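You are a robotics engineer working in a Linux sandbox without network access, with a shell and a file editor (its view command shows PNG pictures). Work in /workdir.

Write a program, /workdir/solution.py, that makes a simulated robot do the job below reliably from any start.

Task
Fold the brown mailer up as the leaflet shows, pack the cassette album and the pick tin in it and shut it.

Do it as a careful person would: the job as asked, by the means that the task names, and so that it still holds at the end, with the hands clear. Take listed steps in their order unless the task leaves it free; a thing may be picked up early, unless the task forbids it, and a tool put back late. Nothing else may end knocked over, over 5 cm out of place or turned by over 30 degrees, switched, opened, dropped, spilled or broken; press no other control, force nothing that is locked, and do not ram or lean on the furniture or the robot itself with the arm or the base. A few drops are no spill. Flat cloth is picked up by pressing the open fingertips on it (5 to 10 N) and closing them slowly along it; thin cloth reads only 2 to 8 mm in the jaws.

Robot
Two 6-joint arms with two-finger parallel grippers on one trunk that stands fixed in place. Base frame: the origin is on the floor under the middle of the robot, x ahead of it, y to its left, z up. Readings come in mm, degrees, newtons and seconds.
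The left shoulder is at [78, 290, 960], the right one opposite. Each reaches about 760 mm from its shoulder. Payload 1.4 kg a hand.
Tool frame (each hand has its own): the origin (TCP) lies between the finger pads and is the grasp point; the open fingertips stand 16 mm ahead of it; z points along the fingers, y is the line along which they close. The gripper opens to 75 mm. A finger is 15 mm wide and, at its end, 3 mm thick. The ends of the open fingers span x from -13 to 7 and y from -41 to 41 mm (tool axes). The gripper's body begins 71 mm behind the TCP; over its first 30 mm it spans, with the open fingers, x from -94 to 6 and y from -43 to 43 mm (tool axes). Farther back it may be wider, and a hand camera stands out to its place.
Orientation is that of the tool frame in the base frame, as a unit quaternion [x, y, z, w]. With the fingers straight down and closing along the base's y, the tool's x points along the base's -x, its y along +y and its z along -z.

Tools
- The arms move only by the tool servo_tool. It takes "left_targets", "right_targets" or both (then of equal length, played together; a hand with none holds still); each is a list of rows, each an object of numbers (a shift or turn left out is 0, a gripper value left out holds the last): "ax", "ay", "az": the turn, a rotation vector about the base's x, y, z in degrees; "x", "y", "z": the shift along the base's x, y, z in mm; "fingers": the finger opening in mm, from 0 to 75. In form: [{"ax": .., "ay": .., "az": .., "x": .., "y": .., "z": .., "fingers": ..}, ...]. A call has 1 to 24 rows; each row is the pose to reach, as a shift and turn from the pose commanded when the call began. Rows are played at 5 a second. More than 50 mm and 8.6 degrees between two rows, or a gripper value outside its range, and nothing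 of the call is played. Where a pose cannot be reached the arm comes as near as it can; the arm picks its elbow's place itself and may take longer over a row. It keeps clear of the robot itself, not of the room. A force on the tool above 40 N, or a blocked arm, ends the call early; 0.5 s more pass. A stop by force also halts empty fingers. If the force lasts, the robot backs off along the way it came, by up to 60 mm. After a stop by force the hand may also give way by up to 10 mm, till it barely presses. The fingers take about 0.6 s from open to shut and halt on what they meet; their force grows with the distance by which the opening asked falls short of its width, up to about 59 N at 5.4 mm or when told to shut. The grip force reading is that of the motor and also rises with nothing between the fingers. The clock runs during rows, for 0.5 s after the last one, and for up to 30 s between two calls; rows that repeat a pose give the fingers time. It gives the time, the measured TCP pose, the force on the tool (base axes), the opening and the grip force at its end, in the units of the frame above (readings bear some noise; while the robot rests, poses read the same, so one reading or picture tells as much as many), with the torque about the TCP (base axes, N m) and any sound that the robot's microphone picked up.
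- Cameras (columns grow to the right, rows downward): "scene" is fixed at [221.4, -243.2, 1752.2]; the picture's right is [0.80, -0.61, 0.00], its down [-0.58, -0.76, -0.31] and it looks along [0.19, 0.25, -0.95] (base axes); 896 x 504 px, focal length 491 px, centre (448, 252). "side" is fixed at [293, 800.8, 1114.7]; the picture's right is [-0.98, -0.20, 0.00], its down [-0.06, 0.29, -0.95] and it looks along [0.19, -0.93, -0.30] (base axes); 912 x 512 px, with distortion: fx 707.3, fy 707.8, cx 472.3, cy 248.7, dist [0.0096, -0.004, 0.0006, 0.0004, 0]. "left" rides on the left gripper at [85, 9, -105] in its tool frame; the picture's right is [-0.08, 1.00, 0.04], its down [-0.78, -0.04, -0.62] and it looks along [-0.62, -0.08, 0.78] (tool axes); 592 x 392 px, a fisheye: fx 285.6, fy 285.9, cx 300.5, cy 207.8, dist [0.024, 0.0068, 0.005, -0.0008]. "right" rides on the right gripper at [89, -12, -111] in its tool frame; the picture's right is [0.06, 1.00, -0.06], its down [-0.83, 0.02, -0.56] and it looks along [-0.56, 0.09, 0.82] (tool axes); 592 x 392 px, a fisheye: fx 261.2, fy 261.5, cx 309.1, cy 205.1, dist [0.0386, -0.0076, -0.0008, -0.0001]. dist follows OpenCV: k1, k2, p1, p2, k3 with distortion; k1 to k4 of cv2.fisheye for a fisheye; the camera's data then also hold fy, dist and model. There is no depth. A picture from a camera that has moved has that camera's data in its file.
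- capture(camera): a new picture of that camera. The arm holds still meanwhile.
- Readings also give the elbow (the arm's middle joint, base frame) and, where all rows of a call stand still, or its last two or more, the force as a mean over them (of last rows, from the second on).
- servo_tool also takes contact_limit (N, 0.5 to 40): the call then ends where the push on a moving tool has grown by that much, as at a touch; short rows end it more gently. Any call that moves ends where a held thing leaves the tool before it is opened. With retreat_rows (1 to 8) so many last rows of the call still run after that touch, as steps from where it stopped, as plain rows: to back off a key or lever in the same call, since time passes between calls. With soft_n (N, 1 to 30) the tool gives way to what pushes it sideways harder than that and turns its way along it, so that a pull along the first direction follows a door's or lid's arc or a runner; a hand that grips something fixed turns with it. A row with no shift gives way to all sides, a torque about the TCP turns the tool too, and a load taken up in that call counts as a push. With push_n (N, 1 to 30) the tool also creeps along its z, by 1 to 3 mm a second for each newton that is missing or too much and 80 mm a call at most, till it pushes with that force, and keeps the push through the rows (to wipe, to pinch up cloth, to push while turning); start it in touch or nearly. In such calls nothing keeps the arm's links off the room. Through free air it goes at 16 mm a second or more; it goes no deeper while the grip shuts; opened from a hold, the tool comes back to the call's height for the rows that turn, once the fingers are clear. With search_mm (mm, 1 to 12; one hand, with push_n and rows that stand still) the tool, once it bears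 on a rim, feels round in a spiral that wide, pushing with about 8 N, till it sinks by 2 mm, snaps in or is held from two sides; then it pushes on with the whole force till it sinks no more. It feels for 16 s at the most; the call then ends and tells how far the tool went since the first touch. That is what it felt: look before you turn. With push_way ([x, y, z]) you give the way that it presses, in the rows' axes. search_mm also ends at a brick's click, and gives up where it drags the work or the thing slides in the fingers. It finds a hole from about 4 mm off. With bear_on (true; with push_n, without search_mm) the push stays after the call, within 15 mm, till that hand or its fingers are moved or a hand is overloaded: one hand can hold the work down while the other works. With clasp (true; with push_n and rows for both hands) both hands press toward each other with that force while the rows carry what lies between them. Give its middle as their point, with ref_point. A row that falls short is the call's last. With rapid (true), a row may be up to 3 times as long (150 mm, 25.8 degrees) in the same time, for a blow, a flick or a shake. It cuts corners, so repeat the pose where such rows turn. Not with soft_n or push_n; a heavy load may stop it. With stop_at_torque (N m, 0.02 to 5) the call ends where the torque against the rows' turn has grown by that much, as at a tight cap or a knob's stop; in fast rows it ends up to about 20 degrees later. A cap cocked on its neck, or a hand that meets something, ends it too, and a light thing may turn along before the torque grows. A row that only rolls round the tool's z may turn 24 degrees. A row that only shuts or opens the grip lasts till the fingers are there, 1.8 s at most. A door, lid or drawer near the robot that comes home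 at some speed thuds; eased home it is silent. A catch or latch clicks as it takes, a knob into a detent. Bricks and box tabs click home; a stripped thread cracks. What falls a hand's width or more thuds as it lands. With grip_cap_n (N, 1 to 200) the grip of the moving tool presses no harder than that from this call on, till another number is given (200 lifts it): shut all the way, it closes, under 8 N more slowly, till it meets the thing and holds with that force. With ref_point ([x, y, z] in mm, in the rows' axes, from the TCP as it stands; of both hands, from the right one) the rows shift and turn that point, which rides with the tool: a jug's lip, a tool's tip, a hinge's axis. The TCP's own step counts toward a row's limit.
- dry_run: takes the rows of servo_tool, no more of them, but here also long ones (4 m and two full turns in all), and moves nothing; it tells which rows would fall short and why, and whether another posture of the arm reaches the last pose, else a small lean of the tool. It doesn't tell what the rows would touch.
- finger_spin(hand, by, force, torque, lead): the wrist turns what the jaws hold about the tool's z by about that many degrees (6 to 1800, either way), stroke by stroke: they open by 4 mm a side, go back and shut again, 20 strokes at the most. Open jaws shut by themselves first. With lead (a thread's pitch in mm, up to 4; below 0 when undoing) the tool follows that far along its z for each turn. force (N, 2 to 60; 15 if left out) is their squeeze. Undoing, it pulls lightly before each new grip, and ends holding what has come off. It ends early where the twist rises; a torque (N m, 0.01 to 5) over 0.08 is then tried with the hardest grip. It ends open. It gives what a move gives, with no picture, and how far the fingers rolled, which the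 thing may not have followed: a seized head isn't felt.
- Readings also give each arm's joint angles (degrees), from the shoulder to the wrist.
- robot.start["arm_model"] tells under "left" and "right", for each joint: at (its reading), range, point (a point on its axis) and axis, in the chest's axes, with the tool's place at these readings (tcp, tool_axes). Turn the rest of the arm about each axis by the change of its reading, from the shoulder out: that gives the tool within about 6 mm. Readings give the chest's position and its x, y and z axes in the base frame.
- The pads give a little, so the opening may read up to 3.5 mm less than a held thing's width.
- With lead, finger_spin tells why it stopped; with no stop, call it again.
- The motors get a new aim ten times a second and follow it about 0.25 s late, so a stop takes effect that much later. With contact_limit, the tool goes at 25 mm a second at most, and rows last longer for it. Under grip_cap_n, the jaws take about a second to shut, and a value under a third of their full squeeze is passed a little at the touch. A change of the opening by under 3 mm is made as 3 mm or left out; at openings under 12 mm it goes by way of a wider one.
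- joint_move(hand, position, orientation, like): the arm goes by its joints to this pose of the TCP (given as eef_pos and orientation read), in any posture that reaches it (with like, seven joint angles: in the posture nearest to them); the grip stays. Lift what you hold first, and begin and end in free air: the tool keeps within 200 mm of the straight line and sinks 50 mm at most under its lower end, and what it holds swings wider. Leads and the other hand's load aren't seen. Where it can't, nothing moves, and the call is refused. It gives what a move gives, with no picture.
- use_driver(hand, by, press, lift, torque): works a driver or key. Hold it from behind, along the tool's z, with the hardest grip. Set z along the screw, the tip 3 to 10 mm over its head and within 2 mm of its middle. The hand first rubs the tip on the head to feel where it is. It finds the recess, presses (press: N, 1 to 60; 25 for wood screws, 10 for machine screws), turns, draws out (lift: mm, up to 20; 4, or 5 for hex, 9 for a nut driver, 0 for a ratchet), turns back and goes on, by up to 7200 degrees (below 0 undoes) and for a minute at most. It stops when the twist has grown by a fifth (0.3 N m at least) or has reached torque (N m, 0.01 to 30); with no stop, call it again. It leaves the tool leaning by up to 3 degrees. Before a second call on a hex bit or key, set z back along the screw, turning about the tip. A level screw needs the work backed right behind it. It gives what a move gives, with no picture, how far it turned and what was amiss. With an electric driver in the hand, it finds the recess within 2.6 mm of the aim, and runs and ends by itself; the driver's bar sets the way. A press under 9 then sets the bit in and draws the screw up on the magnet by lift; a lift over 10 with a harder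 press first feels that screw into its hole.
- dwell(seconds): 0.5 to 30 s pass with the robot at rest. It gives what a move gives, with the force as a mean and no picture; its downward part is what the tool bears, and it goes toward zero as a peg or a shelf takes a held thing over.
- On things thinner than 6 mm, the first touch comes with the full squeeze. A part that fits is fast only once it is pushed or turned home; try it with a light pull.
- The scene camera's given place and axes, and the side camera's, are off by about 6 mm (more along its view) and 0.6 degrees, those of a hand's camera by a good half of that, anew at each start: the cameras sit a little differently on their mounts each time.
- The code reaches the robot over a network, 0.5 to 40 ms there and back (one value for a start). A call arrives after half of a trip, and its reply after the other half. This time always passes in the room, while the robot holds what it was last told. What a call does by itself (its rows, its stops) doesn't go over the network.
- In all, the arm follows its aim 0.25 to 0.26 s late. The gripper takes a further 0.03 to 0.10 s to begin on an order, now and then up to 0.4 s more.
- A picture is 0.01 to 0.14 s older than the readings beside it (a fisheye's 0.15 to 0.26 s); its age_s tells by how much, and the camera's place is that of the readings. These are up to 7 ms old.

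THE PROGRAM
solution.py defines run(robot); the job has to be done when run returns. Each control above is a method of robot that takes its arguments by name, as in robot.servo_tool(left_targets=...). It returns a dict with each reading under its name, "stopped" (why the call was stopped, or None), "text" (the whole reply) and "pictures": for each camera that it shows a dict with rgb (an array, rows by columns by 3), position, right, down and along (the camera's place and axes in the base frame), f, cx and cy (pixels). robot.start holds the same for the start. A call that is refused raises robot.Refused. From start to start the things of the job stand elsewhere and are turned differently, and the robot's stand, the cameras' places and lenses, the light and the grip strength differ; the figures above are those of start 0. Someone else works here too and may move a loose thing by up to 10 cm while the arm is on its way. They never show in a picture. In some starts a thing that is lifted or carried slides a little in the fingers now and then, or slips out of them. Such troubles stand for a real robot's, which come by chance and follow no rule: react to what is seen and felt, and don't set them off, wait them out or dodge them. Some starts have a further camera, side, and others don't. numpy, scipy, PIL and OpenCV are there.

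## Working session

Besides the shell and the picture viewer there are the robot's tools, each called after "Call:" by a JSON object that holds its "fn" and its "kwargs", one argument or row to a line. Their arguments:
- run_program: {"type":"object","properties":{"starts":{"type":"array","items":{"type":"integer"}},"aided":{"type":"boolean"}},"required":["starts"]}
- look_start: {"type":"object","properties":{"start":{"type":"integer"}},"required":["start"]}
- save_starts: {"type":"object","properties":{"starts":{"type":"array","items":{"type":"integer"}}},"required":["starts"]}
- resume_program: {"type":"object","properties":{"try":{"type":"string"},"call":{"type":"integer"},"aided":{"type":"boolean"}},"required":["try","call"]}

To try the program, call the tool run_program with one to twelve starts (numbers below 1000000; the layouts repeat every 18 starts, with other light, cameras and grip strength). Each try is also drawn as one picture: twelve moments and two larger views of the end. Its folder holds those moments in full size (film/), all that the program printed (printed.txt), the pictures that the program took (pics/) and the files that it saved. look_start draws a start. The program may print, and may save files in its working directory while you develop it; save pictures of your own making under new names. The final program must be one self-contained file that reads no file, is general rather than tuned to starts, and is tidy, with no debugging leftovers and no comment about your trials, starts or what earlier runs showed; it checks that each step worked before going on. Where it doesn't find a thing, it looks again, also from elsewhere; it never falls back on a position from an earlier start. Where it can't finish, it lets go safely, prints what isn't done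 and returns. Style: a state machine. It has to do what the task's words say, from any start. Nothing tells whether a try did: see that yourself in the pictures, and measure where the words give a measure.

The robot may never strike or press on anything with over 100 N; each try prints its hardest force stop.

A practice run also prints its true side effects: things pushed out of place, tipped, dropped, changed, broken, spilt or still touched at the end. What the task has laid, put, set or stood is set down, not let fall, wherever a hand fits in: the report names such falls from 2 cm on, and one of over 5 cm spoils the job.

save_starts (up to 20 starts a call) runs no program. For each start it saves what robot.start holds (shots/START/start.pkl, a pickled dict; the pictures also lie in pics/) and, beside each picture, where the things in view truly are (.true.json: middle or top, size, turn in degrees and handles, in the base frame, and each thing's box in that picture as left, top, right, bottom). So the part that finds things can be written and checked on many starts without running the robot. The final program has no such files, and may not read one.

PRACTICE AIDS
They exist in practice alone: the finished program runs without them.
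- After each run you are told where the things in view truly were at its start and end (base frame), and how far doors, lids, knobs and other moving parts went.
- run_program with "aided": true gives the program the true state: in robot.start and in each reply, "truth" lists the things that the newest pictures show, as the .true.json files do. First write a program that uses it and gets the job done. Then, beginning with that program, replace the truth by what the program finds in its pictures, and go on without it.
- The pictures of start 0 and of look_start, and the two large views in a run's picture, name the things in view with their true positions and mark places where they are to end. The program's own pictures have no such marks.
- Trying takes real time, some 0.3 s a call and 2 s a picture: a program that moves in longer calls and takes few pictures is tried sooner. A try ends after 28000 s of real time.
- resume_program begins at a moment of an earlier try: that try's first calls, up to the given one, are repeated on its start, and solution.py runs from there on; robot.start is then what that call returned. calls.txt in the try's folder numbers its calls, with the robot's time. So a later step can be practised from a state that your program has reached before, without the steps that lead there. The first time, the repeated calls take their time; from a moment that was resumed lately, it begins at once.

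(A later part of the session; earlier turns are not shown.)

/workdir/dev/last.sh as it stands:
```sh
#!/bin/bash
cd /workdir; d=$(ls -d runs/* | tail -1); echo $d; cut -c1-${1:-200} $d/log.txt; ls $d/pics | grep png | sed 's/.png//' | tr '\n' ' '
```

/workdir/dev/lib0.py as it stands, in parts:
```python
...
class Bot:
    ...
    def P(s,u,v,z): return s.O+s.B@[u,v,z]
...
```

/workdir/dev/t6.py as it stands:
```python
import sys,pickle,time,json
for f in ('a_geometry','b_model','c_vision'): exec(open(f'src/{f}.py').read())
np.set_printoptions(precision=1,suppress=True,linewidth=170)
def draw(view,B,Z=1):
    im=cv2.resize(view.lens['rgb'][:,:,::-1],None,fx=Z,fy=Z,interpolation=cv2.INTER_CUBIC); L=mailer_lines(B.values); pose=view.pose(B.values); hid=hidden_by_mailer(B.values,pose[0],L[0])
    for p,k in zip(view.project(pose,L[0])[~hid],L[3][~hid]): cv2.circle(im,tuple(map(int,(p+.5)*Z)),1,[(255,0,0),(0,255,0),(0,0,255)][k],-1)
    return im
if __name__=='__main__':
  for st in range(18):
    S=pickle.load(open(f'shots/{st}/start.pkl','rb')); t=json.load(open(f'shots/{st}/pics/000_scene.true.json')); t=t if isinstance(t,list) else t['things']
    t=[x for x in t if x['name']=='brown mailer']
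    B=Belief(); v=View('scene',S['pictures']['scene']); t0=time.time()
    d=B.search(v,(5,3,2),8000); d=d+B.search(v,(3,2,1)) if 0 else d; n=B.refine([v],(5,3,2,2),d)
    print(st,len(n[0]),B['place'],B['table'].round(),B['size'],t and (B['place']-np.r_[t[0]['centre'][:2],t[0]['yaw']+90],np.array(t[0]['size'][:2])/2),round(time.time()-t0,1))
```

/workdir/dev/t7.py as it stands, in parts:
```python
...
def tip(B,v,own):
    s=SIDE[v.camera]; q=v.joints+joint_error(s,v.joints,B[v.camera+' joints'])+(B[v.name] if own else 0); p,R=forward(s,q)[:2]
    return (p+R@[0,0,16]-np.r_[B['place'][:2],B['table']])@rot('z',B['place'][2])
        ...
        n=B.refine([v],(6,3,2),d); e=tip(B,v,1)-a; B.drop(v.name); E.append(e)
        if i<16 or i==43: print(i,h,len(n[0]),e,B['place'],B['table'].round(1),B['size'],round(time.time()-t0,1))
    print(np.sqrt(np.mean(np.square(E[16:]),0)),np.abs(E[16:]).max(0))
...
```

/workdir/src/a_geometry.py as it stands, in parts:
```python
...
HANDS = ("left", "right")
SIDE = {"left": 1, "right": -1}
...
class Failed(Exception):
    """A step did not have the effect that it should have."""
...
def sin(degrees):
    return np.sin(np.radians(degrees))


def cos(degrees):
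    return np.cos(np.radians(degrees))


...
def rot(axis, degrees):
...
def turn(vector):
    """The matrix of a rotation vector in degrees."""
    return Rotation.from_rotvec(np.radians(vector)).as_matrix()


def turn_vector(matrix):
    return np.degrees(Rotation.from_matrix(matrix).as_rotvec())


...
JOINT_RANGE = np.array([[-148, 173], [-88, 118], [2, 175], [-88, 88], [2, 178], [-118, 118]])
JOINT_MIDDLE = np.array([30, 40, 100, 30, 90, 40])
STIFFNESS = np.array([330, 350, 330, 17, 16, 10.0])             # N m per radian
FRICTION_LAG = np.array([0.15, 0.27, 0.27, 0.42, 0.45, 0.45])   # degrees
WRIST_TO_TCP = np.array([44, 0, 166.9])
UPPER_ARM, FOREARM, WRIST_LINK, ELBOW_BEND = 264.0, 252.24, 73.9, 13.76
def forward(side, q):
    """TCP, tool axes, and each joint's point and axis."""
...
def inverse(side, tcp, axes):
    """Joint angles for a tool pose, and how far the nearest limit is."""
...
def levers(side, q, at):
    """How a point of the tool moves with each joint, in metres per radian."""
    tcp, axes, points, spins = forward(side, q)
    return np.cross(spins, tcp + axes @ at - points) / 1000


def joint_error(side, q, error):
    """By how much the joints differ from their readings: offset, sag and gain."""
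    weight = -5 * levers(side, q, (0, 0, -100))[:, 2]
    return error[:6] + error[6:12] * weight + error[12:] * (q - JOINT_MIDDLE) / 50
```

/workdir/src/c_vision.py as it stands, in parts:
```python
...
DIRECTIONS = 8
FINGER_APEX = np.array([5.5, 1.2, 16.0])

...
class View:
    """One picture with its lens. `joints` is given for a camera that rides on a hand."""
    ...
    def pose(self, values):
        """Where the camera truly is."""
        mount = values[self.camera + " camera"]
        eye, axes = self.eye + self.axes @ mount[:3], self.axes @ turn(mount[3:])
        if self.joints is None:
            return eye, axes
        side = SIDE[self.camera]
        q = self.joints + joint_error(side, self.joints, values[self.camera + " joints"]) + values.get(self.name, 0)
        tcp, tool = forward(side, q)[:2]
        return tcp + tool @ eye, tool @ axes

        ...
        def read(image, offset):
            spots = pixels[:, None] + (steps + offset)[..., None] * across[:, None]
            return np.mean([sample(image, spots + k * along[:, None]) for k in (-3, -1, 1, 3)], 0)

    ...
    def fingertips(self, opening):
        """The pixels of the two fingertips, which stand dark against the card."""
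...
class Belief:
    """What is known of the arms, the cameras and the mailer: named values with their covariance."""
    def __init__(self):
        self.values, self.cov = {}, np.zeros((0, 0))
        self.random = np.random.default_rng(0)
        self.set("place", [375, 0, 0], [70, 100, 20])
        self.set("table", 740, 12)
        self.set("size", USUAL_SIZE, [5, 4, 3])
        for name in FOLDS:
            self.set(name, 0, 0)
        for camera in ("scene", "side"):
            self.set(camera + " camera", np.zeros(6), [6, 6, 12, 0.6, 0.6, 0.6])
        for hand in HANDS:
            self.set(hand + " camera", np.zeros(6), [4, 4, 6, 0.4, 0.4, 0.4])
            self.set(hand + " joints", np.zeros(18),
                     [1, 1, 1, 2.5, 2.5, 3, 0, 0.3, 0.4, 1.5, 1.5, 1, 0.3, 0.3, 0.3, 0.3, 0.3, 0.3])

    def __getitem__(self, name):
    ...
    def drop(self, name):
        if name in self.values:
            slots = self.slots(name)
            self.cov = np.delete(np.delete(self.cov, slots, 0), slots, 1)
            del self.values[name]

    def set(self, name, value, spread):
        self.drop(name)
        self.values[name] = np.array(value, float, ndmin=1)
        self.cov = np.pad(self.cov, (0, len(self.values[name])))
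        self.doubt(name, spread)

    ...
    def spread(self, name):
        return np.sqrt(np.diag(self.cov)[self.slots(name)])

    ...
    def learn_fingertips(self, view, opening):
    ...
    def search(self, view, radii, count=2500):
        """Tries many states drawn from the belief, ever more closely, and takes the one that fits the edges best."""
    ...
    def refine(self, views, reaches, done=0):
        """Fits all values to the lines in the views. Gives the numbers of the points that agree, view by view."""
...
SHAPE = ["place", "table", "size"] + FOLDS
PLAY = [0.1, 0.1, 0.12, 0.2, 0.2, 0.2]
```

```bash
cd /workdir && python3 - <<'E'
s=open('src/c_vision.py').read()
s=s.replace("[5.5, 1.2, 16.0]","[5.6, 1.6, 14.3]")
s=s.replace('''        side = SIDE[self.camera]
        q = self.joints + joint_error(side, self.joints, values[self.camera + " joints"]) + values.get(self.name, 0)
        tcp, tool = forward(side, q)[:2]
''','''        tcp, tool = true_pose(self.camera, self.joints + values.get(self.name, 0), values)
''')
s=s.replace('''            self.set(hand + " joints", np.zeros(18),
                     [1, 1, 1, 2.5, 2.5, 3, 0, 0.3, 0.4, 1.5, 1.5, 1, 0.3, 0.3, 0.3, 0.3, 0.3, 0.3])
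''','''            self.set(hand + " joints", [0] * 6 + [0, 0.25, 0, 0.6, 1, 0.4] + [0] * 6,
                     [0.8, 0.8, 0.8, 2.5, 2.5, 3] + [0, 0.2, 0.3, 0.5, 0.5, 0.5] + [10, 6, 5, 0.4, 0.5, 0])
''')
s=s.replace("PLAY = [0.1, 0.1, 0.12, 0.2, 0.2, 0.2]","PLAY = [0.12, 0.12, 0.15, 0.25, 0.25, 0.25]")
open('src/c_vision.py','w').write(s)
s=open('src/a_geometry.py').read()
s=s[:s.index('def joint_error')]+'''def joint_error(hand, q, values):
    """By how much the joints differ from their readings: an offset, and sag under the arm's weight."""
    error = values[hand + " joints"]
    return error[:6] - 5 * error[6:12] * levers(SIDE[hand], q, (0, 0, -100))[:, 2]


def true_pose(hand, readings, values):
    """Where the tool truly is at these joint readings."""
    shift, lean = values[hand + " joints"][12:15], turn(values[hand + " joints"][15:])
    tcp, axes = forward(SIDE[hand], readings + joint_error(hand, readings, values))[:2]
    return WORK_MIDDLE + shift + lean @ (tcp - WORK_MIDDLE), lean @ axes


def readings_for(hand, tcp, axes, values):
    """The joint readings at which the tool truly has this pose, and how far the nearest limit is."""
    shift, lean = values[hand + " joints"][12:15], turn(values[hand + " joints"][15:])
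    q, margin = inverse(SIDE[hand], WORK_MIDDLE + (tcp - WORK_MIDDLE - shift) @ lean, lean.T @ axes)
    return q - joint_error(hand, q, values), margin
'''
s=s.replace("JOINT_MIDDLE = np.array([30, 40, 100, 30, 90, 40])\n","").replace("WRIST_TO_TCP =","WORK_MIDDLE = np.array([380.0, 0, 780])\nWRIST_TO_TCP =",1)
open('src/a_geometry.py','w').write(s)
s=open('dev/t7.py').read()
s=s.replace("q=v.joints+joint_error(s,v.joints,B[v.camera+' joints'])+(B[v.name] if own else 0); p,R=forward(s,q)[:2]","p,R=true_pose(v.camera,v.joints+(B[v.name] if own else 0),B.values)").replace("if i<16 or i==43","if i in(5,6,7,8,9,10,11,43)")
open('dev/t7.py','w').write(s)
E
cat > src/d_motion.py <<'E'


# ---------------------------------------------------------------- moving

TIP = np.array([2.0, 0, 15.5])      # between the fingertips, in the tool's axes
NARROW, WIDE = 3, 75                # finger openings


class Way:
    """A waypoint in the mailer's axes. `finger` (-1, 1) puts that fingertip, not the middle, at the point;
    `force` is what the hand is to press with there."""

    def __init__(self, point, axes, opening=NARROW, finger=0, force=(0, 0, 0)):
        self.axes, self.opening, self.force = axes, opening, np.array(force, float)
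        self.contact = TIP + [0, finger * opening / 2, 0]
        self.tip = np.array(point, float) + axes @ (TIP - self.contact)


class Arms:
    """Plays waypoints on the arms, making up for their errors, their softness and their friction."""

    def __init__(self, robot, belief):
        self.robot, self.belief, self.readings = robot, belief, robot.start
        self.sent, self.aim, self.bend, self.lead, self.opening = {}, {}, {}, {}, {}
        for hand in HANDS:
            self.start_afresh(hand)

    def start_afresh(self, hand):
        self.sent[hand] = self.aim[hand] = self.joints(hand)
        self.bend[hand] = self.lead[hand] = np.zeros(6)
        self.opening[hand] = float(np.clip(self.readings[hand + "_finger_gap"], 0, WIDE))

    def joints(self, hand):
        axes = Rotation.from_quat(self.readings[hand + "_orientation"]).as_matrix()
        return inverse(SIDE[hand], np.array(self.readings[hand + "_eef_pos"]), axes)[0]

    def mailer_axes(self):
        x, y, yaw = self.belief["place"]
        return np.array([x, y, self.belief["table"]]), rot("z", yaw)

    def from_room(self, point, axes):
        origin, mailer = self.mailer_axes()
        return (point - origin) @ mailer, mailer.T @ axes

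    def tip(self, hand):
        """Where the fingertips and the tool's axes are, in the mailer's axes."""
        tcp, axes = true_pose(hand, self.joints(hand), self.belief.values)
        return self.from_room(tcp + axes @ TIP, axes)

    def force(self, hand):
        force = self.readings.get(hand + "_mean force", self.readings[hand + "_wrist_force"])
        return np.array(force) @ self.mailer_axes()[1]

    def solve(self, hand, way):
        origin, mailer = self.mailer_axes()
        return readings_for(hand, origin + mailer @ (way.tip - way.axes @ TIP), mailer @ way.axes, self.belief.values)

    def margin(self, hand, ways):
        return min(self.solve(hand, way)[1] for way in ways)

    def stretch(self, hand, way):
        """The straight stretch from the present aim to a waypoint: its length, its turn, and a function along it."""
        side, first, last = SIDE[hand], self.aim[hand], self.solve(hand, way)[0]
        bends = self.bend[hand], np.degrees(levers(side, last, way.contact) @ (self.mailer_axes()[1] @ way.force) / STIFFNESS)
        openings = self.opening[hand], way.opening
        poses = [forward(side, first + share * (last - first))[:2] for share in np.linspace(0, 1, 5)]
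        swing = 4 * max(np.linalg.norm(turn_vector(a[1].T @ b[1])) for a, b in zip(poses, poses[1:]))

        def advance(share):
            axes = forward(side, first + share * (last - first))[1]
            q = inverse(side, poses[0][0] + share * (poses[-1][0] - poses[0][0]), axes)[0]
            self.lead[hand] = np.clip(self.lead[hand] + 2 * (q - self.aim[hand]), -FRICTION_LAG, FRICTION_LAG)
            self.aim[hand], self.bend[hand] = q, bends[0] + share * (bends[1] - bends[0])
            self.opening[hand] = openings[0] + share * (openings[1] - openings[0])
            return q + self.lead[hand] + self.bend[hand], self.opening[hand]

        length = max(np.linalg.norm(poses[-1][0] - poses[0][0]), 3 * np.abs(bends[1] - bends[0]).max(),
                     abs(openings[1] - openings[0]) / 2)
        return length, swing + np.linalg.norm(bends[1] - bends[0]), advance

    def move(self, paths, step=35, hold=0):
        """Goes through each hand's waypoints, by `step` mm a row at most, then stands for `hold` rows."""
        rows = {hand: [] for hand in paths}
        for i in range(max(map(len, paths.values()))):
            stretches = {hand: self.stretch(hand, path[min(i, len(path) - 1)]) for hand, path in paths.items()}
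            count = int(max(max(length / step, swing / 6.5) for length, swing, _ in stretches.values())) + 1
            for hand, (_, _, advance) in stretches.items():
                rows[hand] += [advance((k + 1) / count) for k in range(count)]
        rows = {hand: row + row[-1:] * hold for hand, row in rows.items()}
        for first in range(0, len(next(iter(rows.values()))), 24):
            self.play({hand: row[first:first + 24] for hand, row in rows.items()})

    def play(self, rows):
        targets = {}
        for hand in rows:
            start, start_axes = forward(SIDE[hand], self.sent[hand])[:2]
            targets[hand + "_targets"] = []
            for q, opening in rows[hand]:
                tcp, axes = forward(SIDE[hand], q)[:2]
                numbers = [*(tcp - start), *turn_vector(axes @ start_axes.T), np.clip(opening, 0, WIDE)]
                targets[hand + "_targets"].append(dict(zip(("x", "y", "z", "ax", "ay", "az", "fingers"), map(float, numbers))))
        try:
            self.readings = self.robot.servo_tool(**targets)
            trouble = self.readings["stopped"]
        except self.robot.Refused as refusal:
            trouble = str(refusal)
        for hand in rows:
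            self.sent[hand] = rows[hand][-1][0]
            if trouble:
                self.start_afresh(hand)
        if trouble:
            raise Failed(f"a move was stopped: {trouble}")
E
OMP_NUM_THREADS=1 python3 dev/t7.py
python3 - <<'E'
import json,glob,numpy as np
np.set_printoptions(precision=0,suppress=True,linewidth=170)
for st in range(18):
    T={}
    for f in glob.glob(f'/workdir/shots/{st}/pics/*.true.json'):
        t=json.load(open(f))
        for x in (t if isinstance(t,list) else t.get('things',t)): T[x['name'].replace('brown mailer ','')]=x
    m=T['brown mailer']; y=np.radians(m['yaw']+90); R=np.array([[np.cos(y),-np.sin(y)],[np.sin(y),np.cos(y)]]); L=lambda p:(np.array(p[:2])-m['centre'][:2])@R
    print(st,m['centre'][:2],m['yaw']+90,*[(L(T[n]['centre']),T[n]['yaw']-m['yaw']) for n in('cassette album','pick tin') if n in T],[k for k in T if 'lea' in k])
E
```

```text
339 [380.   23.4  -2.8] 742.0152061687922 [97.5 56.4 59.1]
5 right 248 [-0.2 -1.1  1.7] [384.5  28.8  -2.8] 740.1 [97.9 56.5 59. ] 0.5
6 left 233 [ 0.3 -0.8 -0.5] [384.4  29.2  -2.8] 740.2 [98.  56.6 59.1] 0.6
7 right 256 [-0.5 -0.7  0.6] [384.4  29.2  -2.8] 739.2 [98.  56.5 59.1] 0.6
8 left 289 [ 1.  -0.5  0.9] [384.2  29.1  -2.7] 739.1 [97.9 56.5 59.1] 0.6
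9 right 193 [-0.7  1.6  0.5] [384.   28.6  -2.8] 739.0 [97.9 56.5 59. ] 0.5
10 left 217 [0.5 0.8 0.1] [383.9  28.7  -2.8] 739.2 [97.9 56.4 59. ] 0.1
11 right 238 [ 0.6 -0.8 -0.3] [383.9  28.7  -2.8] 739.0 [97.9 56.4 58.9] 0.1
43 right 205 [ 0.2  0.2 -0.4] [383.2  28.1  -2.8] 739.2 [97.8 56.3 58.8] 0.1
[0.5 0.7 0.5] [1.2 1.9 1.1]
[ 2.6 -0.8 -6.7  0.1  0.4  0.3] [  0.3  -0.4  -0.4  -1.7   1.9  -2.6   0.    0.3  -0.1   0.6   1.    0.6 -11.8   0.2  -0.5  -0.1  -0.1   0. ]
[-4.6  2.   4.1  0.4 -0.   0.1] [-0.4 -0.5  1.3 -0.4 -2.5  1.5  0.   0.2  0.2  0.5  0.9  0.4  4.7  0.2  1.9 -0.2 -0.6  0. ]
314 [337.   20.3   7.4] 738.5982259241664 [95.2 58.7 55.6]
5 right 149 [ 1.   0.1 -3.1] [326.3  26.8   7.6] 735.5 [95.6 58.3 55.3] 0.6
6 left 232 [ 2.3  0.9 -0.4] [326.   27.7   7.5] 735.4 [95.8 58.5 55.4] 0.6
7 right 191 [-2.4  1.   0.1] [326.   29.3   7.3] 734.9 [96.  58.5 55.4] 0.6
8 left 233 [-0.1 -1.  -0.3] [325.8  29.6   7.3] 735.0 [96.  58.5 55.4] 0.5
9 right 129 [-0.4  0.2 -0.1] [325.8  29.4   7.3] 735.1 [95.9 58.4 55.3] 0.5
10 left 297 [ 0.3 -0.1 -0.2] [325.6  29.5   7.3] 735.2 [95.9 58.4 55.2] 0.1
11 right 217 [ 0.  -0.5 -0.3] [325.5  29.5   7.3] 735.4 [95.9 58.4 55.2] 0.1
43 right 177 [ 1.   0.8 -0.8] [323.5  30.6   7.2] 732.6 [96.3 58.5 55.3] 0.1
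[0.7 0.7 0.6] [1.3 1.7 1.4]
[ 5.2  2.3  3.5 -0.4  0.4  0.2] [ 0.4 -0.   0.6  2.2  0.5 -3.4  0.   0.3 -0.   0.9  0.9  0.4  2.2 -2.9  2.9 -0.3 -0.3  0. ]
[-0.3  2.6  2.4 -0.3  0.2  0.1] [ 0.7 -0.2 -0.1  2.6  2.9  4.8  0.   0.2  0.   0.7  1.2  0.5 -1.9  2.  -1.5 -0.  -0.3  0. ]
0 [386.0, 23.0] -3.0 (array([108., 287.]), 5.0) (array([ 102., -342.]), 233.0) []
1 [449.0, -113.0] 0.0 (array([122., 319.]), 1.0) (array([ 164., -337.]), -52.0) []
2 [336.0, 31.0] 7.0 (array([138., 287.]), 6.0) (array([ 111., -317.]), 3.0) []
3 [350.0, 1.0] 4.0 (array([ 82., 312.]), -6.0) (array([  90., -327.]), 215.0) []
4 [359.0, -17.0] -17.0 (array([ 33., 324.]), 5.0) (array([ 260., -323.]), 256.0) []
5 [297.0, -27.0] -13.0 (array([ 61., 310.]), 18.0) (array([ 157., -415.]), 55.0) []
6 [357.0, 89.0] -3.0 (array([135., 308.]), 7.0) (array([ 105., -356.]), 66.0) []
7 [359.0, -78.0] 10.0 (array([115., 296.]), -9.0) (array([  42., -372.]), 189.0) []
8 [403.0, 60.0] -12.0 (array([  8., 308.]), 37.0) (array([ 239., -263.]), 4.0) []
9 [417.0, -45.0] 1.0 (array([ 40., 316.]), 7.0) (array([  85., -341.]), 56.0) []
10 [448.0, 128.0] -1.0 (array([ 36., 307.]), 17.0) (array([ 152., -364.]), -4.0) []
11 [304.0, 9.0] 27.0 (array([214., 250.]), -28.0) (array([  -7., -355.]), 119.0) []
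12 [365.0, -18.0] 27.0 (array([186., 248.]), -55.0) (array([ -48., -366.]), 41.0) []
13 [437.0, 77.0] 1.0 (array([ 62., 299.]), 10.0) (array([  77., -338.]), 101.0) []
14 [300.0, -60.0] 4.0 (array([105., 298.]), -17.0) (array([  18., -366.]), 153.0) []
15 [395.0, 54.0] 4.0 (array([ 77., 289.]), 9.0) (array([ 105., -410.]), -76.0) []
16 [332.0, -42.0] -4.0 (array([ 92., 304.]), 4.0) (array([  25., -402.]), 169.0) []
17 [342.0, -113.0] 1.0 (array([ 99., 301.]), 3.0) (array([  41., -374.]), -17.0) []
```

```bash
cd /workdir && cat > dev/harness.py <<'E'


# ---- dev harness
import pickle, json, base64, zlib, copy
np.set_printoptions(precision=1,suppress=True,linewidth=200)
_LOG=open('log.txt','w')
def log(*a): print(*a,file=_LOG,flush=True)
_AB={'front wall':'F','back wall':'B','lid':'L','tuck flap':'T'}
def _ab(n):
    n=n.replace('brown mailer ',''); return _AB.get(n) or ''.join(w[0] for w in n.split())
def _v(a): return '('+' '.join(f'{x:.1f}' for x in a)+')'
class Spy:
    def __init__(s,robot,n): s.r=robot; s.n=n; s.start=robot.start; s.Refused=robot.Refused; s.seen={}; s.T={}; s.note(robot.start); s.pics=[]
    def note(s,r):
        for t in r.get('truth',[]): s.T[_ab(t['name'])]=t
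    def news(s):
        o=[]
        for k,t in s.T.items():
            x=f"{t['now']:.0f}".replace('-0','0') if 'now' in t else (f"{[int(c) for c in t['centre']]}{t['yaw']:.0f}/{t['tilt']}".replace(' ','') if 'tilt' in t else '0')
            if s.seen.get(k,'0')!=x: o.append(f'{k}={x}')
            s.seen[k]=x
        return ' '.join(o)
    def __getattr__(s,name):
        def f(**k):
            s.n+=1; r=getattr(s.r,name)(**k); s.note(r)
            ex={a:b for a,b in r.items() if not a.startswith(('left','right','chest')) and a not in('text','t','truth','pictures','stops so far') and b}
            if ex: log('   !!',s.n,str(ex)[:300])
            if 'short' in r.get('text','') or 'near' in r.get('text',''): log('   ??',s.n,[l for l in r['text'].split('\n') if 'short' in l or 'near' in l][:1])
            return r
        return f
_move=Arms.move
def _m(s,paths,*a,**k):
    import sys
    try: _move(s,paths,*a,**k)
    finally:
        o=f"{s.robot.n} {sys._getframe(1).f_code.co_name} "
        for h in paths:
            p=s.tip(h)[0]; m=s.margin(h,paths[h]); o+=f"{h[0]}{_v(p)} e{_v(p-paths[h][-1].tip)} F{_v(s.force(h))} "+(f'M{m:.0f} ' if m<3 else '')
        log(o,s.robot.news()); checkpoint()
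Arms.move=_m
_take=Job.take
def _t(s,camera):
    v=_take(s,camera); r=s.robot
    pickle.dump(dict(camera=camera,picture=v.lens,joints=v.joints,values=s.belief.values,cov=s.belief.cov,truth=r.T),open(f'view{r.n:03d}.pkl','wb')); return v
Job.take=_t
_look=Job.look
def _l(s,*a,**k):
    import sys
    r=_look(s,*a,**k); B=s.belief
    log(s.robot.n,'LOOK',a,_v(B['place']),' '.join(f"{_ab(n)}={B[n]:.0f}"+(f"~{B.spread(n)[0]:.0f}" if B.spread(n)[0]>2 else '') for n in FOLDS if B.spread(n)[0]>0),r if np.isscalar(r) else '','|',s.robot.news()); checkpoint(); return r
Job.look=_l
def checkpoint():
    j=_JOB; st=({k:v for k,v in j.__dict__.items() if k not in('robot','arms','belief')},{k:v for k,v in j.arms.__dict__.items() if k not in('robot','belief','readings')},(j.belief.values,j.belief.cov),j.robot.T)
    pickle.dump(st,open(f'cp{j.robot.n:03d}.pkl','wb'))
def snap(*cams):
    for c in cams: _JOB.take(c)
    log(_JOB.robot.n,'snap',cams,_JOB.robot.news()); checkpoint()
def run(robot):
    global _JOB
    j=_JOB=Job(Spy(robot,RESUME[0] if RESUME else 0))
    if RESUME:
        a,b,c,T=pickle.loads(zlib.decompress(base64.b64decode(RESUME[1]))); j.__dict__.update(a); j.arms.__dict__.update(b); j.belief.values,j.belief.cov=c; j.robot.T={**T,**j.robot.T}
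    try: experiment(j)
    except Exception:
        import traceback; log(traceback.format_exc()[-600:]); snap('scene')
    j.robot.seen={}; log('END',j.robot.news())
E
cat > dev/build.sh <<'E'
#!/bin/bash
# usage: build.sh 'python statements on j' [run call]   |   build.sh final
cd /workdir
cat src/[a-z]_*.py > solution.py
[ "$1" = final ] && exit
python3 - "$@" >> solution.py <<'P'
import sys,glob,base64,zlib
print(open('dev/harness.py').read())
print('def experiment(j):\n    '+sys.argv[1].replace('\n','\n    '))
if len(sys.argv)>2:
    d=glob.glob(f'runs/{sys.argv[2]}*')[0]; n=int(sys.argv[3])
    print('RESUME=',(n,base64.b64encode(zlib.compress(open(f'{d}/cp{n:03d}.pkl','rb').read()))))
else: print('RESUME=None')
P
python3 -m py_compile solution.py
E
chmod +x dev/build.sh
python3 - <<'E'
s=open('/workdir/src/d_motion.py').read()
a=s.index('class Way'); b=s.index('class Arms')
s=s[:a]+'''def pointing(ahead=0, inward=0, roll=0):
    """Axes of the left tool. It points down, leaning ahead (u) and inward (-v) by these angles. At roll 0 the
    fingers close along v with the camera in front; at roll 90 they close along u with the camera outside."""
    return rot("y", -ahead) @ rot("x", -inward) @ rot("z", -roll) @ np.diag([-1.0, 1, -1])


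class Way:
    """A waypoint in the mailer's axes, written for the left hand; the right hand takes its mirror image.
    `finger` (-1, 1) puts that fingertip, not the middle, at the point; `force` is what the hand presses with."""

    def __init__(self, point, axes, opening=NARROW, finger=0, force=(0, 0, 0)):
        self.axes, self.opening, self.force = axes, opening, np.array(force, float)
        self.contact = TIP + [0, finger * opening / 2, 0]
        self.tip = np.array(point, float) + axes @ (TIP - self.contact)

    def shifted(self, u=0, v=0, z=0):
        return Way(self.tip + [u, v, z], self.axes, self.opening)


def mirror(hand):
    return np.diag([1.0, SIDE[hand], 1])


'''+s[b:]
s=s.replace('''    def mailer_axes(self):
        x, y, yaw = self.belief["place"]
        return np.array([x, y, self.belief["table"]]), rot("z", yaw)

    def from_room(self, point, axes):
        origin, mailer = self.mailer_axes()
        return (point - origin) @ mailer, mailer.T @ axes
''','''    def mailer_axes(self, hand):
        x, y, yaw = self.belief["place"]
        return np.array([x, y, self.belief["table"]]), rot("z", yaw) @ mirror(hand)

    def from_room(self, hand, point, axes):
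        origin, mailer = self.mailer_axes(hand)
        return (point - origin) @ mailer, mailer.T @ axes @ mirror(hand)
''').replace("self.from_room(tcp","self.from_room(hand, tcp").replace("self.mailer_axes()","self.mailer_axes(hand)")
s=s.replace('''        return readings_for(hand, origin + mailer @ (way.tip - way.axes @ TIP), mailer @ way.axes, self.belief.values)
''','''        tcp = origin + mailer @ (way.tip - way.axes @ TIP)
        return readings_for(hand, tcp, mailer @ way.axes @ mirror(hand), self.belief.values)
''').replace('''        bends = self.bend[hand], np.degrees(levers(side, last, way.contact) @ (self.mailer_axes(hand)[1] @ way.force) / STIFFNESS)
''','''        torques = levers(side, last, mirror(hand) @ way.contact) @ self.mailer_axes(hand)[1] @ way.force
        bends = self.bend[hand], np.degrees(torques / STIFFNESS)
''')
open('/workdir/src/d_motion.py','w').write(s)
E
cat > src/e_job.py <<'E'


# ---------------------------------------------------------------- the job

OTHER = {"left": "right", "right": "left"}
PIN_FORCE = 18


class Job:
    def __init__(self, robot):
        self.robot, self.belief = robot, Belief()
        self.arms = Arms(robot, self.belief)

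    # ------------------------------------------------------------ looking

    def take(self, camera):
        picture = self.robot.capture(camera=camera)["pictures"][camera]
        return View(camera, picture, self.arms.joints(camera) if camera in HANDS else None)

    def look(self, *cameras, fingertips=False):
        """Brings the belief up to date from these cameras. Gives how many points of the mailer agree."""
        count = 0
        for camera in cameras:
            view = self.take(camera)
            if fingertips:
                self.belief.learn_fingertips(view, self.arms.readings[camera + "_finger_gap"])
            if camera in HANDS:
                self.belief.set(view.name, np.zeros(6), PLAY)
            count += len(self.belief.refine([view], (6, 3, 2), self.belief.search(view, (8, 4, 2)))[0])
            self.belief.drop(view.name)
        return count

    # ------------------------------------------------------------ small moves

    def here(self, hand):
        return Way(*self.arms.tip(hand), self.arms.opening[hand])

    def leaning(self, hand, path, least=0):
        """The path, as a function of the tool's lean ahead, at the least lean that keeps it within reach."""
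        leans = np.arange(least, least + 41, 4)
        margins = [min(self.arms.margin(hand, path(lean)), 5) for lean in leans]
        return path(leans[np.argmax(margins)])

    def travel(self, hand, way, height, hold=0):
        """Up, across at this height at least, and down to the waypoint."""
        start = self.here(hand)
        self.arms.move({hand: [start.shifted(z=max(height - start.tip[2], 0)),
                               way.shifted(z=max(height - way.tip[2], 0)), way]}, hold=hold)

    def parked(self, hand):
        point = np.array([280, SIDE[hand] * 420, 930])
        return Way(*self.arms.from_room(hand, point, pointing()), WIDE)

    def pin(self, hand, u, v, axes, opening, height=40):
        """Presses the card onto the table with both fingertips."""
        way = Way((u, v, CARD), axes, opening)
        self.travel(hand, way.shifted(z=12), height)
        self.arms.move({hand: [way, Way(way.tip, axes, opening, force=(0, 0, -PIN_FORCE))]}, 6, hold=3)

    def unpin(self, hand, height=30):
        way = self.here(hand)
        self.arms.move({hand: [way, way.shifted(z=6), way.shifted(z=height)]}, 20)

    def hook(self, hand, hinge, out, length, axes, opening, angle):
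        """Sets a fingertip on the table by a flat panel's edge, presses on the edge and takes it up."""
        hinge, out = np.array([*hinge, 0.0]), np.array([*out, 0.0])
        finger = np.sign(axes[:, 1] @ out)

        def at(radius, rise, push=0, down=0):
            way = out * cos(rise) + UP * sin(rise)
            return Way(hinge + radius * way, axes, opening, finger, -push * way - down * UP)

        self.travel(hand, at(length + 4, 0).shifted(z=12), 60)
        self.arms.move({hand: [at(length + 4, 0), at(length + 4, 0, 0, 3)]}, 5, hold=2)
        self.arms.move({hand: [at(length, 0, 8, 3)]}, 5, hold=2)
        self.arms.move({hand: [at(length, 0, 6), at(length, 10, 6)]}, 5, hold=2)
        self.arms.move({hand: [at(length, rise, 4) for rise in np.linspace(20, angle, 6)]}, 10, hold=8)
        self.arms.move({hand: [at(length + 3, rise) for rise in np.linspace(angle, 10, 5)] + [at(length + 15, 10)]}, 15, hold=3)

    # ------------------------------------------------------------ states

    def survey(self):
        self.arms.move({hand: [self.parked(hand)] for hand in HANDS}, hold=2)
        view = self.take("scene")
        self.belief.refine([view], (5, 3, 2, 2), self.belief.search(view, (5, 3, 2), 8000))

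    def calibrate(self):
        stations = (((-30, 100, 160), 10, 10, 30), ((10, 90, 90), 0, 30, 90), ((-70, 75, 70), 40, 0, 0),
                    ((110, 110, 120), 10, 45, 20), ((10, 140, 110), 10, -10, 60))
        for number, (point, ahead, inward, roll) in enumerate(stations):
            paths = {hand: self.leaning(hand, lambda lean: [Way(point, pointing(lean, inward, roll), WIDE)], ahead)
                     for hand in HANDS}
            self.arms.move(paths, hold=5)
            self.look(*HANDS, fingertips=number in (0, 2))

    def fold_front(self):
        a, b, h = self.belief["size"]
        self.pin("left", b - 33, 15, pointing(0, 20, 90), 50)
        self.hook("right", (-b, 30), (-1, 0), h - 1, pointing(7, 20, 90), 55, 65)
E
dev/build.sh 'j.survey(); j.calibrate(); j.fold_front(); snap("side","right")'
```

```text
(no output)
```

Call:
{"fn": "run_program", "kwargs": {
  "starts": [0],
  "aided": true
}}

```text
start 0: the program ran to its end; ended at 17 s after 10 calls; force stops 0; side effects: none; picture: runs/015_start0/film.png
truly, at the start (base frame, mm): brown mailer middle [386.0, 23.0, 739.0], turned -93.0 degrees; cassette album middle [509.0, 304.0, 771.0], turned -88.0 degrees; brown mailer inside top [390.0, 23.0, 740.0], turned -93.0 degrees; pick tin middle [470.0, -324.0, 746.0], turned 140.0 degrees; brown mailer left front ear middle [308.0, 147.0, 739.0], turned to -0.0 degrees (shut 90.0, open 0.0); brown mailer left outer wall middle [393.0, 151.0, 739.0], turned to -0.0 degrees (shut 90.0, open 0.0); brown mailer left wall top middle [394.0, 183.0, 739.0], turned to 0.0 degrees (shut 90.0, open 0.0); brown mailer front wall middle [301.0, 27.0, 739.0], turned to 0.0 degrees (shut 90.0, open 0.0); brown mailer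 left inner wall middle [396.0, 215.0, 739.0], turned to 0.0 degrees (shut 90.0, open 0.0); brown mailer left back ear middle [477.0, 139.0, 739.0], turned to 0.0 degrees (shut 90.0, open 0.0); brown mailer back wall middle [472.0, 19.0, 739.0], turned to -0.0 degrees (shut 90.0, open 0.0); brown mailer right front ear middle [296.0, -93.0, 739.0], turned to -0.0 degrees (shut 90.0, open 0.0); brown mailer right outer wall middle [380.0, -104.0, 739.0], turned to -0.0 degrees (shut 90.0, open 0.0); brown mailer left lid wing middle [562.0, 123.0, 739.0], turned to 0.0 degrees (shut 90.0, open 0.0); brown mailer lid middle [556.0, 15.0, 739.0], turned to -0.0 degrees (shut 90.0, open 0.0); brown mailer right wall top middle [378.0, -137.0, 739.0], turned to 0.0 degrees (shut 90.0, open 0.0)
truly, at the end (base frame, mm): brown mailer middle [386.0, 23.0, 739.0], turned -93.0 degrees; cassette album middle [509.0, 304.0, 771.0], turned -88.0 degrees; brown mailer inside top [390.0, 23.0, 740.0], turned -93.0 degrees; pick tin middle [470.0, -324.0, 746.0], turned 140.0 degrees; brown mailer right front ear middle [296.0, -93.0, 739.0], turned to -0.0 degrees (shut 90.0, open 0.0); brown mailer left front ear middle [308.0, 147.0, 739.0], turned to -0.0 degrees (shut 90.0, open 0.0); brown mailer right outer wall middle [380.0, -104.0, 739.0], turned to -0.0 degrees (shut 90.0, open 0.0); brown mailer front wall middle [301.0, 27.0, 739.0], turned to 0.0 degrees (shut 90.0, open 0.0); brown mailer left outer wall middle [393.0, 151.0, 739.0], turned to -0.0 degrees (shut 90.0, open 0.0); brown mailer right wall top middle [378.0, -137.0, 739.0], turned to 0.0 degrees (shut 90.0, open 0.0); brown mailer left wall top middle [394.0, 183.0, 739.0], turned to 0.0 degrees (shut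 90.0, open 0.0); brown mailer right inner wall middle [377.0, -169.0, 739.0], turned to 0.0 degrees (shut 90.0, open 0.0); brown mailer left inner wall middle [396.0, 215.0, 739.0], turned to 0.0 degrees (shut 90.0, open 0.0); brown mailer right back ear middle [465.0, -101.0, 739.0], turned to 0.0 degrees (shut 90.0, open 0.0); brown mailer left back ear middle [477.0, 139.0, 739.0], turned to 0.0 degrees (shut 90.0, open 0.0); brown mailer back wall middle [472.0, 19.0, 739.0], turned to -0.0 degrees (shut 90.0, open 0.0)
truly, parts that move: brown mailer left front ear turns from 90 (shut) to 0 (open) degrees: -0 at the start, -0 to -0 on the way, -0 at the end; brown mailer left outer wall turns from 90 (shut) to 0 (open) degrees: -0 at the start, -0 to -0 on the way, -0 at the end; brown mailer left wall top turns from 90 (shut) to 0 (open) degrees: 0 at the start, 0 to 0 on the way, 0 at the end; brown mailer front wall turns from 90 (shut) to 0 (open) degrees: 0 at the start, 0 to 0 on the way, 0 at the end; brown mailer left inner wall turns from 90 (shut) to 0 (open) degrees: 0 at the start, 0 to 0 on the way, 0 at the end; brown mailer left back ear turns from 90 (shut) to 0 (open) degrees: 0 at the start, 0 to 0 on the way, 0 at the end; brown mailer back wall turns from 90 (shut) to 0 (open) degrees: -0 at the start, -0 to -0 on the way, -0 at the end; brown mailer right front ear turns from 90 (shut) to 0 (open) degrees: -0 at the start, -0 to -0 on the way, -0 at the end
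```

```bash
cd /workdir && dev/last.sh
```

```text
runs/015_start0
1 survey l(-94.6 420.2 190.0) e(0.4 0.2 0.0) F(-0.9 -0.3 -0.4) r(-95.5 419.4 189.8) e(-0.5 -0.6 -0.2) F(1.1 0.8 0.0)  bm=[386,23,739]-93/0 ca=[509,304,771]-88/0 pt=[470,-324,746]140/0
3 calibrate l(-31.0 97.4 160.1) e(-1.0 -2.6 0.1) F(-1.4 0.8 -0.2) r(-30.3 98.5 159.7) e(-0.3 -1.5 -0.3) F(-0.8 0.7 -0.2)  
5 LOOK ('left', 'right') (384.4 28.7 -2.9)  595 | 
6 calibrate l(8.5 91.2 87.7) e(-1.5 1.2 -2.3) F(-1.1 -0.0 0.5) r(9.6 91.4 88.4) e(-0.4 1.4 -1.6) F(-0.2 -0.1 0.7)  
8 LOOK ('left', 'right') (386.5 29.1 -2.9)  527 | 
   !! 9 {'stopped': "stopped in row 16 (right hand): the arm was blocked (arm near the robot's body); the commanded pose is now the measured one", 'stopped in row 16 (right hand)': "the arm was blocke
   ?? 9 ["left hand out of reach, approached as far as the arm can: row 16 (row 16: the arm would meet the robot's body; short by 5.0 mm and 6.0 degrees)"]
9 calibrate l(-62.4 82.0 71.0) e(7.6 7.0 1.0) F(-1.8 1.2 0.6) r(-59.7 80.6 72.4) e(10.3 5.6 2.4) F(-1.4 1.6 0.4)  
s.move(paths, hold=5)
    ~~~~~~~~~~~~~~^^^^^^^^^^^^^^^
  File "solution.py", line 772, in _m
    try: _move(s,paths,*a,**k)
         ~~~~~^^^^^^^^^^^^^^^^
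  File "solution.py", line 618, in move
    self.play({hand: row[first:first + 24] for hand, row in rows.items()})
    ~~~~~~~~~^^^^^^^^^^^^^^^^^^^^^^^^^^^^^^^^^^^^^^^^^^^^^^^^^^^^^^^^^^^^^
  File "solution.py", line 639, in play
    raise Failed(f"a move was stopped: {trouble}")
<run_path>.Failed: a move was stopped: stopped in row 16 (right hand): the arm was blocked (arm near the robot's body); the commanded pose is now the measured one

10 snap ('scene',) 
END bm=[386,23,739]-93/0 ca=[509,304,771]-88/0 pt=[470,-324,746]140/0
000_left 000_right 000_scene 000_side 002_scene 004_left 005_right 008_left 009_right 012_scene 
```

```bash
cd /workdir && dev/build.sh 'j.survey(); A=j.arms; rng=np.random.default_rng(0); data=[]
h="right"; s0,R0=forward(-1,A.sent[h])[:2]; j.belief.set("place",[0,0,0],0)
for it in range(120):
    rows=[];Q=[]
    while 1:
        ax=pointing(rng.uniform(-10,85),rng.uniform(-20,60),rng.choice([0,0,90,90,rng.uniform(-40,120)])); v=rng.uniform(-130,330); z=rng.choice([0,rng.uniform(0,90),rng.uniform(0,220)])
        W=[Way((x,v,z),ax) for x in np.arange(470,130,-15)]; W=[w for w in W if A.solve(h,w)[1]>2]
        if len(W)>8: break
    for w in W:
        q=A.solve(h,w)[0]; p,R=forward(-1,q)[:2]; Q.append(q); rows.append(dict(zip(("x","y","z","ax","ay","az"),map(float,[*(p-s0),*turn_vector(R@R0.T)]))))
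    try: data.append((Q,j.robot.r.dry_run(right_targets=rows)["text"]))
    except Exception as e: log(e)
pickle.dump(data,open("dry.pkl","wb"))'
```

```text
(no output)
```

Call:
{"fn": "run_program", "kwargs": {
  "starts": [2]
}}

```text
start 2: the program ran to its end; ended at 6 s after 122 calls; force stops 0; side effects: none; picture: runs/016_start2/film.png
truly, at the start (base frame, mm): brown mailer middle [336.0, 31.0, 732.0], turned -83.0 degrees; cassette album middle [438.0, 333.0, 764.0], turned -77.0 degrees; brown mailer inside top [340.0, 31.0, 733.0], turned -83.0 degrees; pick tin middle [485.0, -270.0, 738.0], turned -80.0 degrees; brown mailer left inner wall middle [312.0, 216.0, 732.0], turned to 0.0 degrees (shut 90.0, open 0.0); brown mailer left wall top middle [316.0, 185.0, 732.0], turned to 0.0 degrees (shut 90.0, open 0.0); brown mailer right inner wall middle [360.0, -154.0, 732.0], turned to 0.0 degrees (shut 90.0, open 0.0); brown mailer left outer wall middle [320.0, 155.0, 732.0], turned to -0.0 degrees (shut 90.0, open 0.0); brown mailer left front ear middle [236.0, 139.0, 732.0], turned to -0.0 degrees (shut 90.0, open 0.0); brown mailer right wall top middle [356.0, -123.0, 732.0], turned to 0.0 degrees (shut 90.0, open 0.0); brown mailer left back ear middle [405.0, 161.0, 732.0], turned to 0.0 degrees (shut 90.0, open 0.0); brown mailer right front ear middle [267.0, -99.0, 732.0], turned to -0.0 degrees (shut 90.0, open 0.0); brown mailer right outer wall middle [352.0, -93.0, 732.0], turned to -0.0 degrees (shut 90.0, open 0.0)
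truly, at the end (base frame, mm): brown mailer middle [336.0, 31.0, 732.0], turned -83.0 degrees; cassette album middle [438.0, 333.0, 764.0], turned -77.0 degrees; brown mailer inside top [340.0, 31.0, 733.0], turned -83.0 degrees; pick tin middle [485.0, -270.0, 738.0], turned -80.0 degrees; brown mailer left inner wall middle [312.0, 216.0, 732.0], turned to 0.0 degrees (shut 90.0, open 0.0); brown mailer left wall top middle [316.0, 185.0, 732.0], turned to 0.0 degrees (shut 90.0, open 0.0); brown mailer left outer wall middle [320.0, 155.0, 732.0], turned to -0.0 degrees (shut 90.0, open 0.0); brown mailer right inner wall middle [360.0, -154.0, 732.0], turned to 0.0 degrees (shut 90.0, open 0.0); brown mailer left front ear middle [236.0, 139.0, 732.0], turned to -0.0 degrees (shut 90.0, open 0.0); brown mailer left back ear middle [405.0, 161.0, 732.0], turned to 0.0 degrees (shut 90.0, open 0.0); brown mailer right wall top middle [356.0, -123.0, 732.0], turned to 0.0 degrees (shut 90.0, open 0.0); brown mailer right front ear middle [267.0, -99.0, 732.0], turned to -0.0 degrees (shut 90.0, open 0.0); brown mailer left lid wing middle [494.0, 158.0, 732.0], turned to 0.0 degrees (shut 90.0, open 0.0); brown mailer right outer wall middle [352.0, -93.0, 732.0], turned to -0.0 degrees (shut 90.0, open 0.0); brown mailer right back ear middle [436.0, -77.0, 732.0], turned to 0.0 degrees (shut 90.0, open 0.0); brown mailer front wall middle [251.0, 20.0, 732.0], turned to 0.0 degrees (shut 90.0, open 0.0)
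truly, parts that move: brown mailer left inner wall turns from 90 (shut) to 0 (open) degrees: 0 at the start, 0 to 0 on the way, 0 at the end; brown mailer left wall top turns from 90 (shut) to 0 (open) degrees: 0 at the start, 0 to 0 on the way, 0 at the end; brown mailer right inner wall turns from 90 (shut) to 0 (open) degrees: 0 at the start, 0 to 0 on the way, 0 at the end; brown mailer left outer wall turns from 90 (shut) to 0 (open) degrees: -0 at the start, -0 to -0 on the way, -0 at the end; brown mailer left front ear turns from 90 (shut) to 0 (open) degrees: -0 at the start, -0 to -0 on the way, -0 at the end; brown mailer right wall top turns from 90 (shut) to 0 (open) degrees: 0 at the start, 0 to 0 on the way, 0 at the end; brown mailer left back ear turns from 90 (shut) to 0 (open) degrees: 0 at the start, 0 to 0 on the way, 0 at the end; brown mailer right front ear turns from 90 (shut) to 0 (open) degrees: -0 at the start, -0 to -0 on the way, -0 at the end
```

```bash
cd /workdir; python3 -c "
import pickle
D=pickle.load(open('runs/016_start2/dry.pkl','rb'));print(len(D))
for Q,t in D[:5]: print(len(Q),t[:600])"
```

```text
120
10 every row is in reach
23 right hand would fall short: row 12, 13, 14, 15, 16, 17, 18, 19, 20, 21, 22, 23 (row 12: the arm would meet the robot's body; short by 4.0 mm and 0.0 degrees; no clear posture reaches the last pose from here)
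22 right hand would fall short: row 12, 13, 14, 15, 16, 17, 18, 19, 20, 21, 22 (row 12: the arm would meet the robot's body; short by 16.0 mm and 0.0 degrees; no clear posture reaches the last pose from here)
23 right hand would fall short: row 22, 23 (row 22: the arm would meet the robot's body; short by 15.0 mm and 0.0 degrees; no clear posture reaches the last pose from here)
23 right hand would fall short: row 13, 14, 15, 16, 17, 18, 19, 20, 21, 22, 23 (row 13: the arm would meet the robot's body; short by 8.0 mm and 0.0 degrees; no clear posture reaches the last pose from here)
```

```bash
cd /workdir
cat > dev/t9.py <<'E'
import pickle,re
exec(open('src/a_geometry.py').read())
np.set_printoptions(precision=0,suppress=True,linewidth=200)
D=pickle.load(open('runs/016_start2/dry.pkl','rb')); rows=[]
for Q,t in D:
    m=re.search(r"\(row (\d+): the arm would meet the robot's body",t)
    if m and int(m[1])>1:
        k=int(m[1])-1; q=(Q[k]+Q[k-1])/2; p,R,P,S=forward(-1,q)
        rows.append(np.r_[p,p+R@[87,-7,-107],P[4],P[3],p+R@[-94,0,-100]])
    elif 'every' not in t: print(re.findall(r'\(.*?;',t))
rows=np.array(rows); rows=rows[np.argsort(rows[:,11])]
print(len(rows))
for r in rows[::2]: print(*[' '.join(f'{x:4.0f}' for x in a)+' |' for a in r.reshape(-1,3)[:4]])
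E
python3 dev/t9.py
```

```text
["(row 1: the arm would meet the robot's body;"]
104
 375 -126  737 |  271 -208  775 |  218  -75  786 |  181 -128  823 |
 404  -66  748 |  307 -154  791 |  247  -24  807 |  213  -75  848 |
 293   63  750 |  179  -13  732 |  247  -75  843 |  203 -127  872 |
 391   22  751 |  336  -98  789 |  242    1  836 |  210  -52  875 |
 376  -38  750 |  248  -66  707 |  240  -73  851 |  199 -125  883 |
 345  -92  765 |  218 -139  794 |  214    2  825 |  203  -20  895 |
 261 -227  747 |  164 -316  707 |  203 -360  839 |  176 -349  907 |
 278   62  767 |  277  -76  759 |  204  -46  880 |  172 -102  916 |
 302  125  760 |  176   76  733 |  192   57  875 |  171    0  917 |
 251    9  752 |  260 -129  743 |  214 -104  877 |  177 -151  921 |
 285   -8  796 |  164  -51  747 |  153  -67  890 |  128 -129  922 |
 330  121  814 |  277   -3  845 |  175   91  885 |  157   30  923 |
 293   44  786 |  185  -41  772 |  248  -82  894 |  206 -131  930 |
 248 -311  749 |  137 -393  748 |  210 -433  866 |  225 -446  937 |
 248 -290  752 |  137 -372  759 |  218 -410  872 |  226 -416  945 |
 329  -50  821 |  209  -48  753 |  180   18  878 |  172   -5  948 |
 268 -270  793 |  175 -364  830 |  298 -411  887 |  330 -426  952 |
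 302 -176  781 |  164 -180  764 |  184 -172  907 |  147 -211  958 |
 269 -276  752 |  180 -353  824 |  308 -377  887 |  322 -381  960 |
 307 -141  754 |  181 -185  786 |  256 -200  907 |  215 -221  965 |
 304   70  813 |  183    7  791 |  215  -21  929 |  184  -76  967 |
 261  132  757 |  240   59  873 |  170  184  895 |  170  180  969 |
 320 -134  754 |  184 -137  779 |  245 -129  909 |  217 -155  972 |
 263  -53  815 |  279 -190  823 |  190 -158  932 |  149 -203  973 |
 283   36  766 |  183  -26  839 |  304  -51  914 |  279  -77  978 |
 273 -310  808 |  161 -380  767 |  173 -410  907 |  160 -397  979 |
 301   -5  789 |  165   -1  768 |  180   12  911 |  170  -15  979 |
 278 -231  755 |  292 -327  853 |  207 -227  912 |  183 -239  980 |
 223  -58  754 |  204 -189  794 |  225 -116  917 |  201 -142  982 |
 331 -149  812 |  196 -134  784 |  206 -117  927 |  176 -154  983 |
 210  -25  770 |  221 -161  790 |  235 -104  922 |  210 -132  986 |
 191 -322  815 |   86 -392  872 |  205 -450  930 |  231 -477  994 |
 308  125  800 |  185   68  827 |  262   45  946 |  237    2 1001 |
 253   72  903 |  139   -0  935 |   97  138  937 |   99  156 1008 |
 321 -209  804 |  188 -237  829 |  251 -243  959 |  204 -257 1014 |
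 248  -53  810 |  235 -183  855 |  180 -102  961 |  156 -142 1019 |
 260  106  828 |  228  -18  882 |  160   77  966 |  149   35 1026 |
 257   93  842 |  182   14  927 |  142  149  957 |  141  144 1031 |
 224  -35  805 |  233 -167  842 |  232  -94  967 |  210 -120 1033 |
 238 -282  797 |  275 -373  894 |  230 -257  967 |  230 -257 1041 |
 178  -19  938 |  113 -138  964 |   13  -37  986 |   21  -80 1045 |
 195 -129  808 |  129 -191  912 |  244 -131  974 |  242 -133 1048 |
 175  -38  826 |   60  -80  890 |  163  -93  989 |  149 -123 1055 |
 223  -46  817 |  230 -132  925 |  227   -1  984 |  228    0 1058 |
 135  -99  917 |   93 -227  947 |  -13 -141  994 |   -5 -160 1065 |
 223 -170  874 |  129 -252  932 |  254 -290  993 |  242 -291 1066 |
 152   86  938 |  127  -48  962 |   21   22 1030 |   27  -33 1079 |
 162   -2  879 |   59  -65  946 |  175  -91 1026 |  155 -127 1087 |
 196 -288  887 |  127 -313 1003 |  263 -349 1034 |  279 -353 1106 |
 188 -147  888 |  178 -274  941 |  136 -186 1047 |  113 -220 1110 |
 233 -191  950 |  111 -246  985 |  195 -267 1100 |  153 -277 1161 |
 137  -44  963 |    2  -73  951 |   29  -80 1092 |   30  -92 1165 |
```

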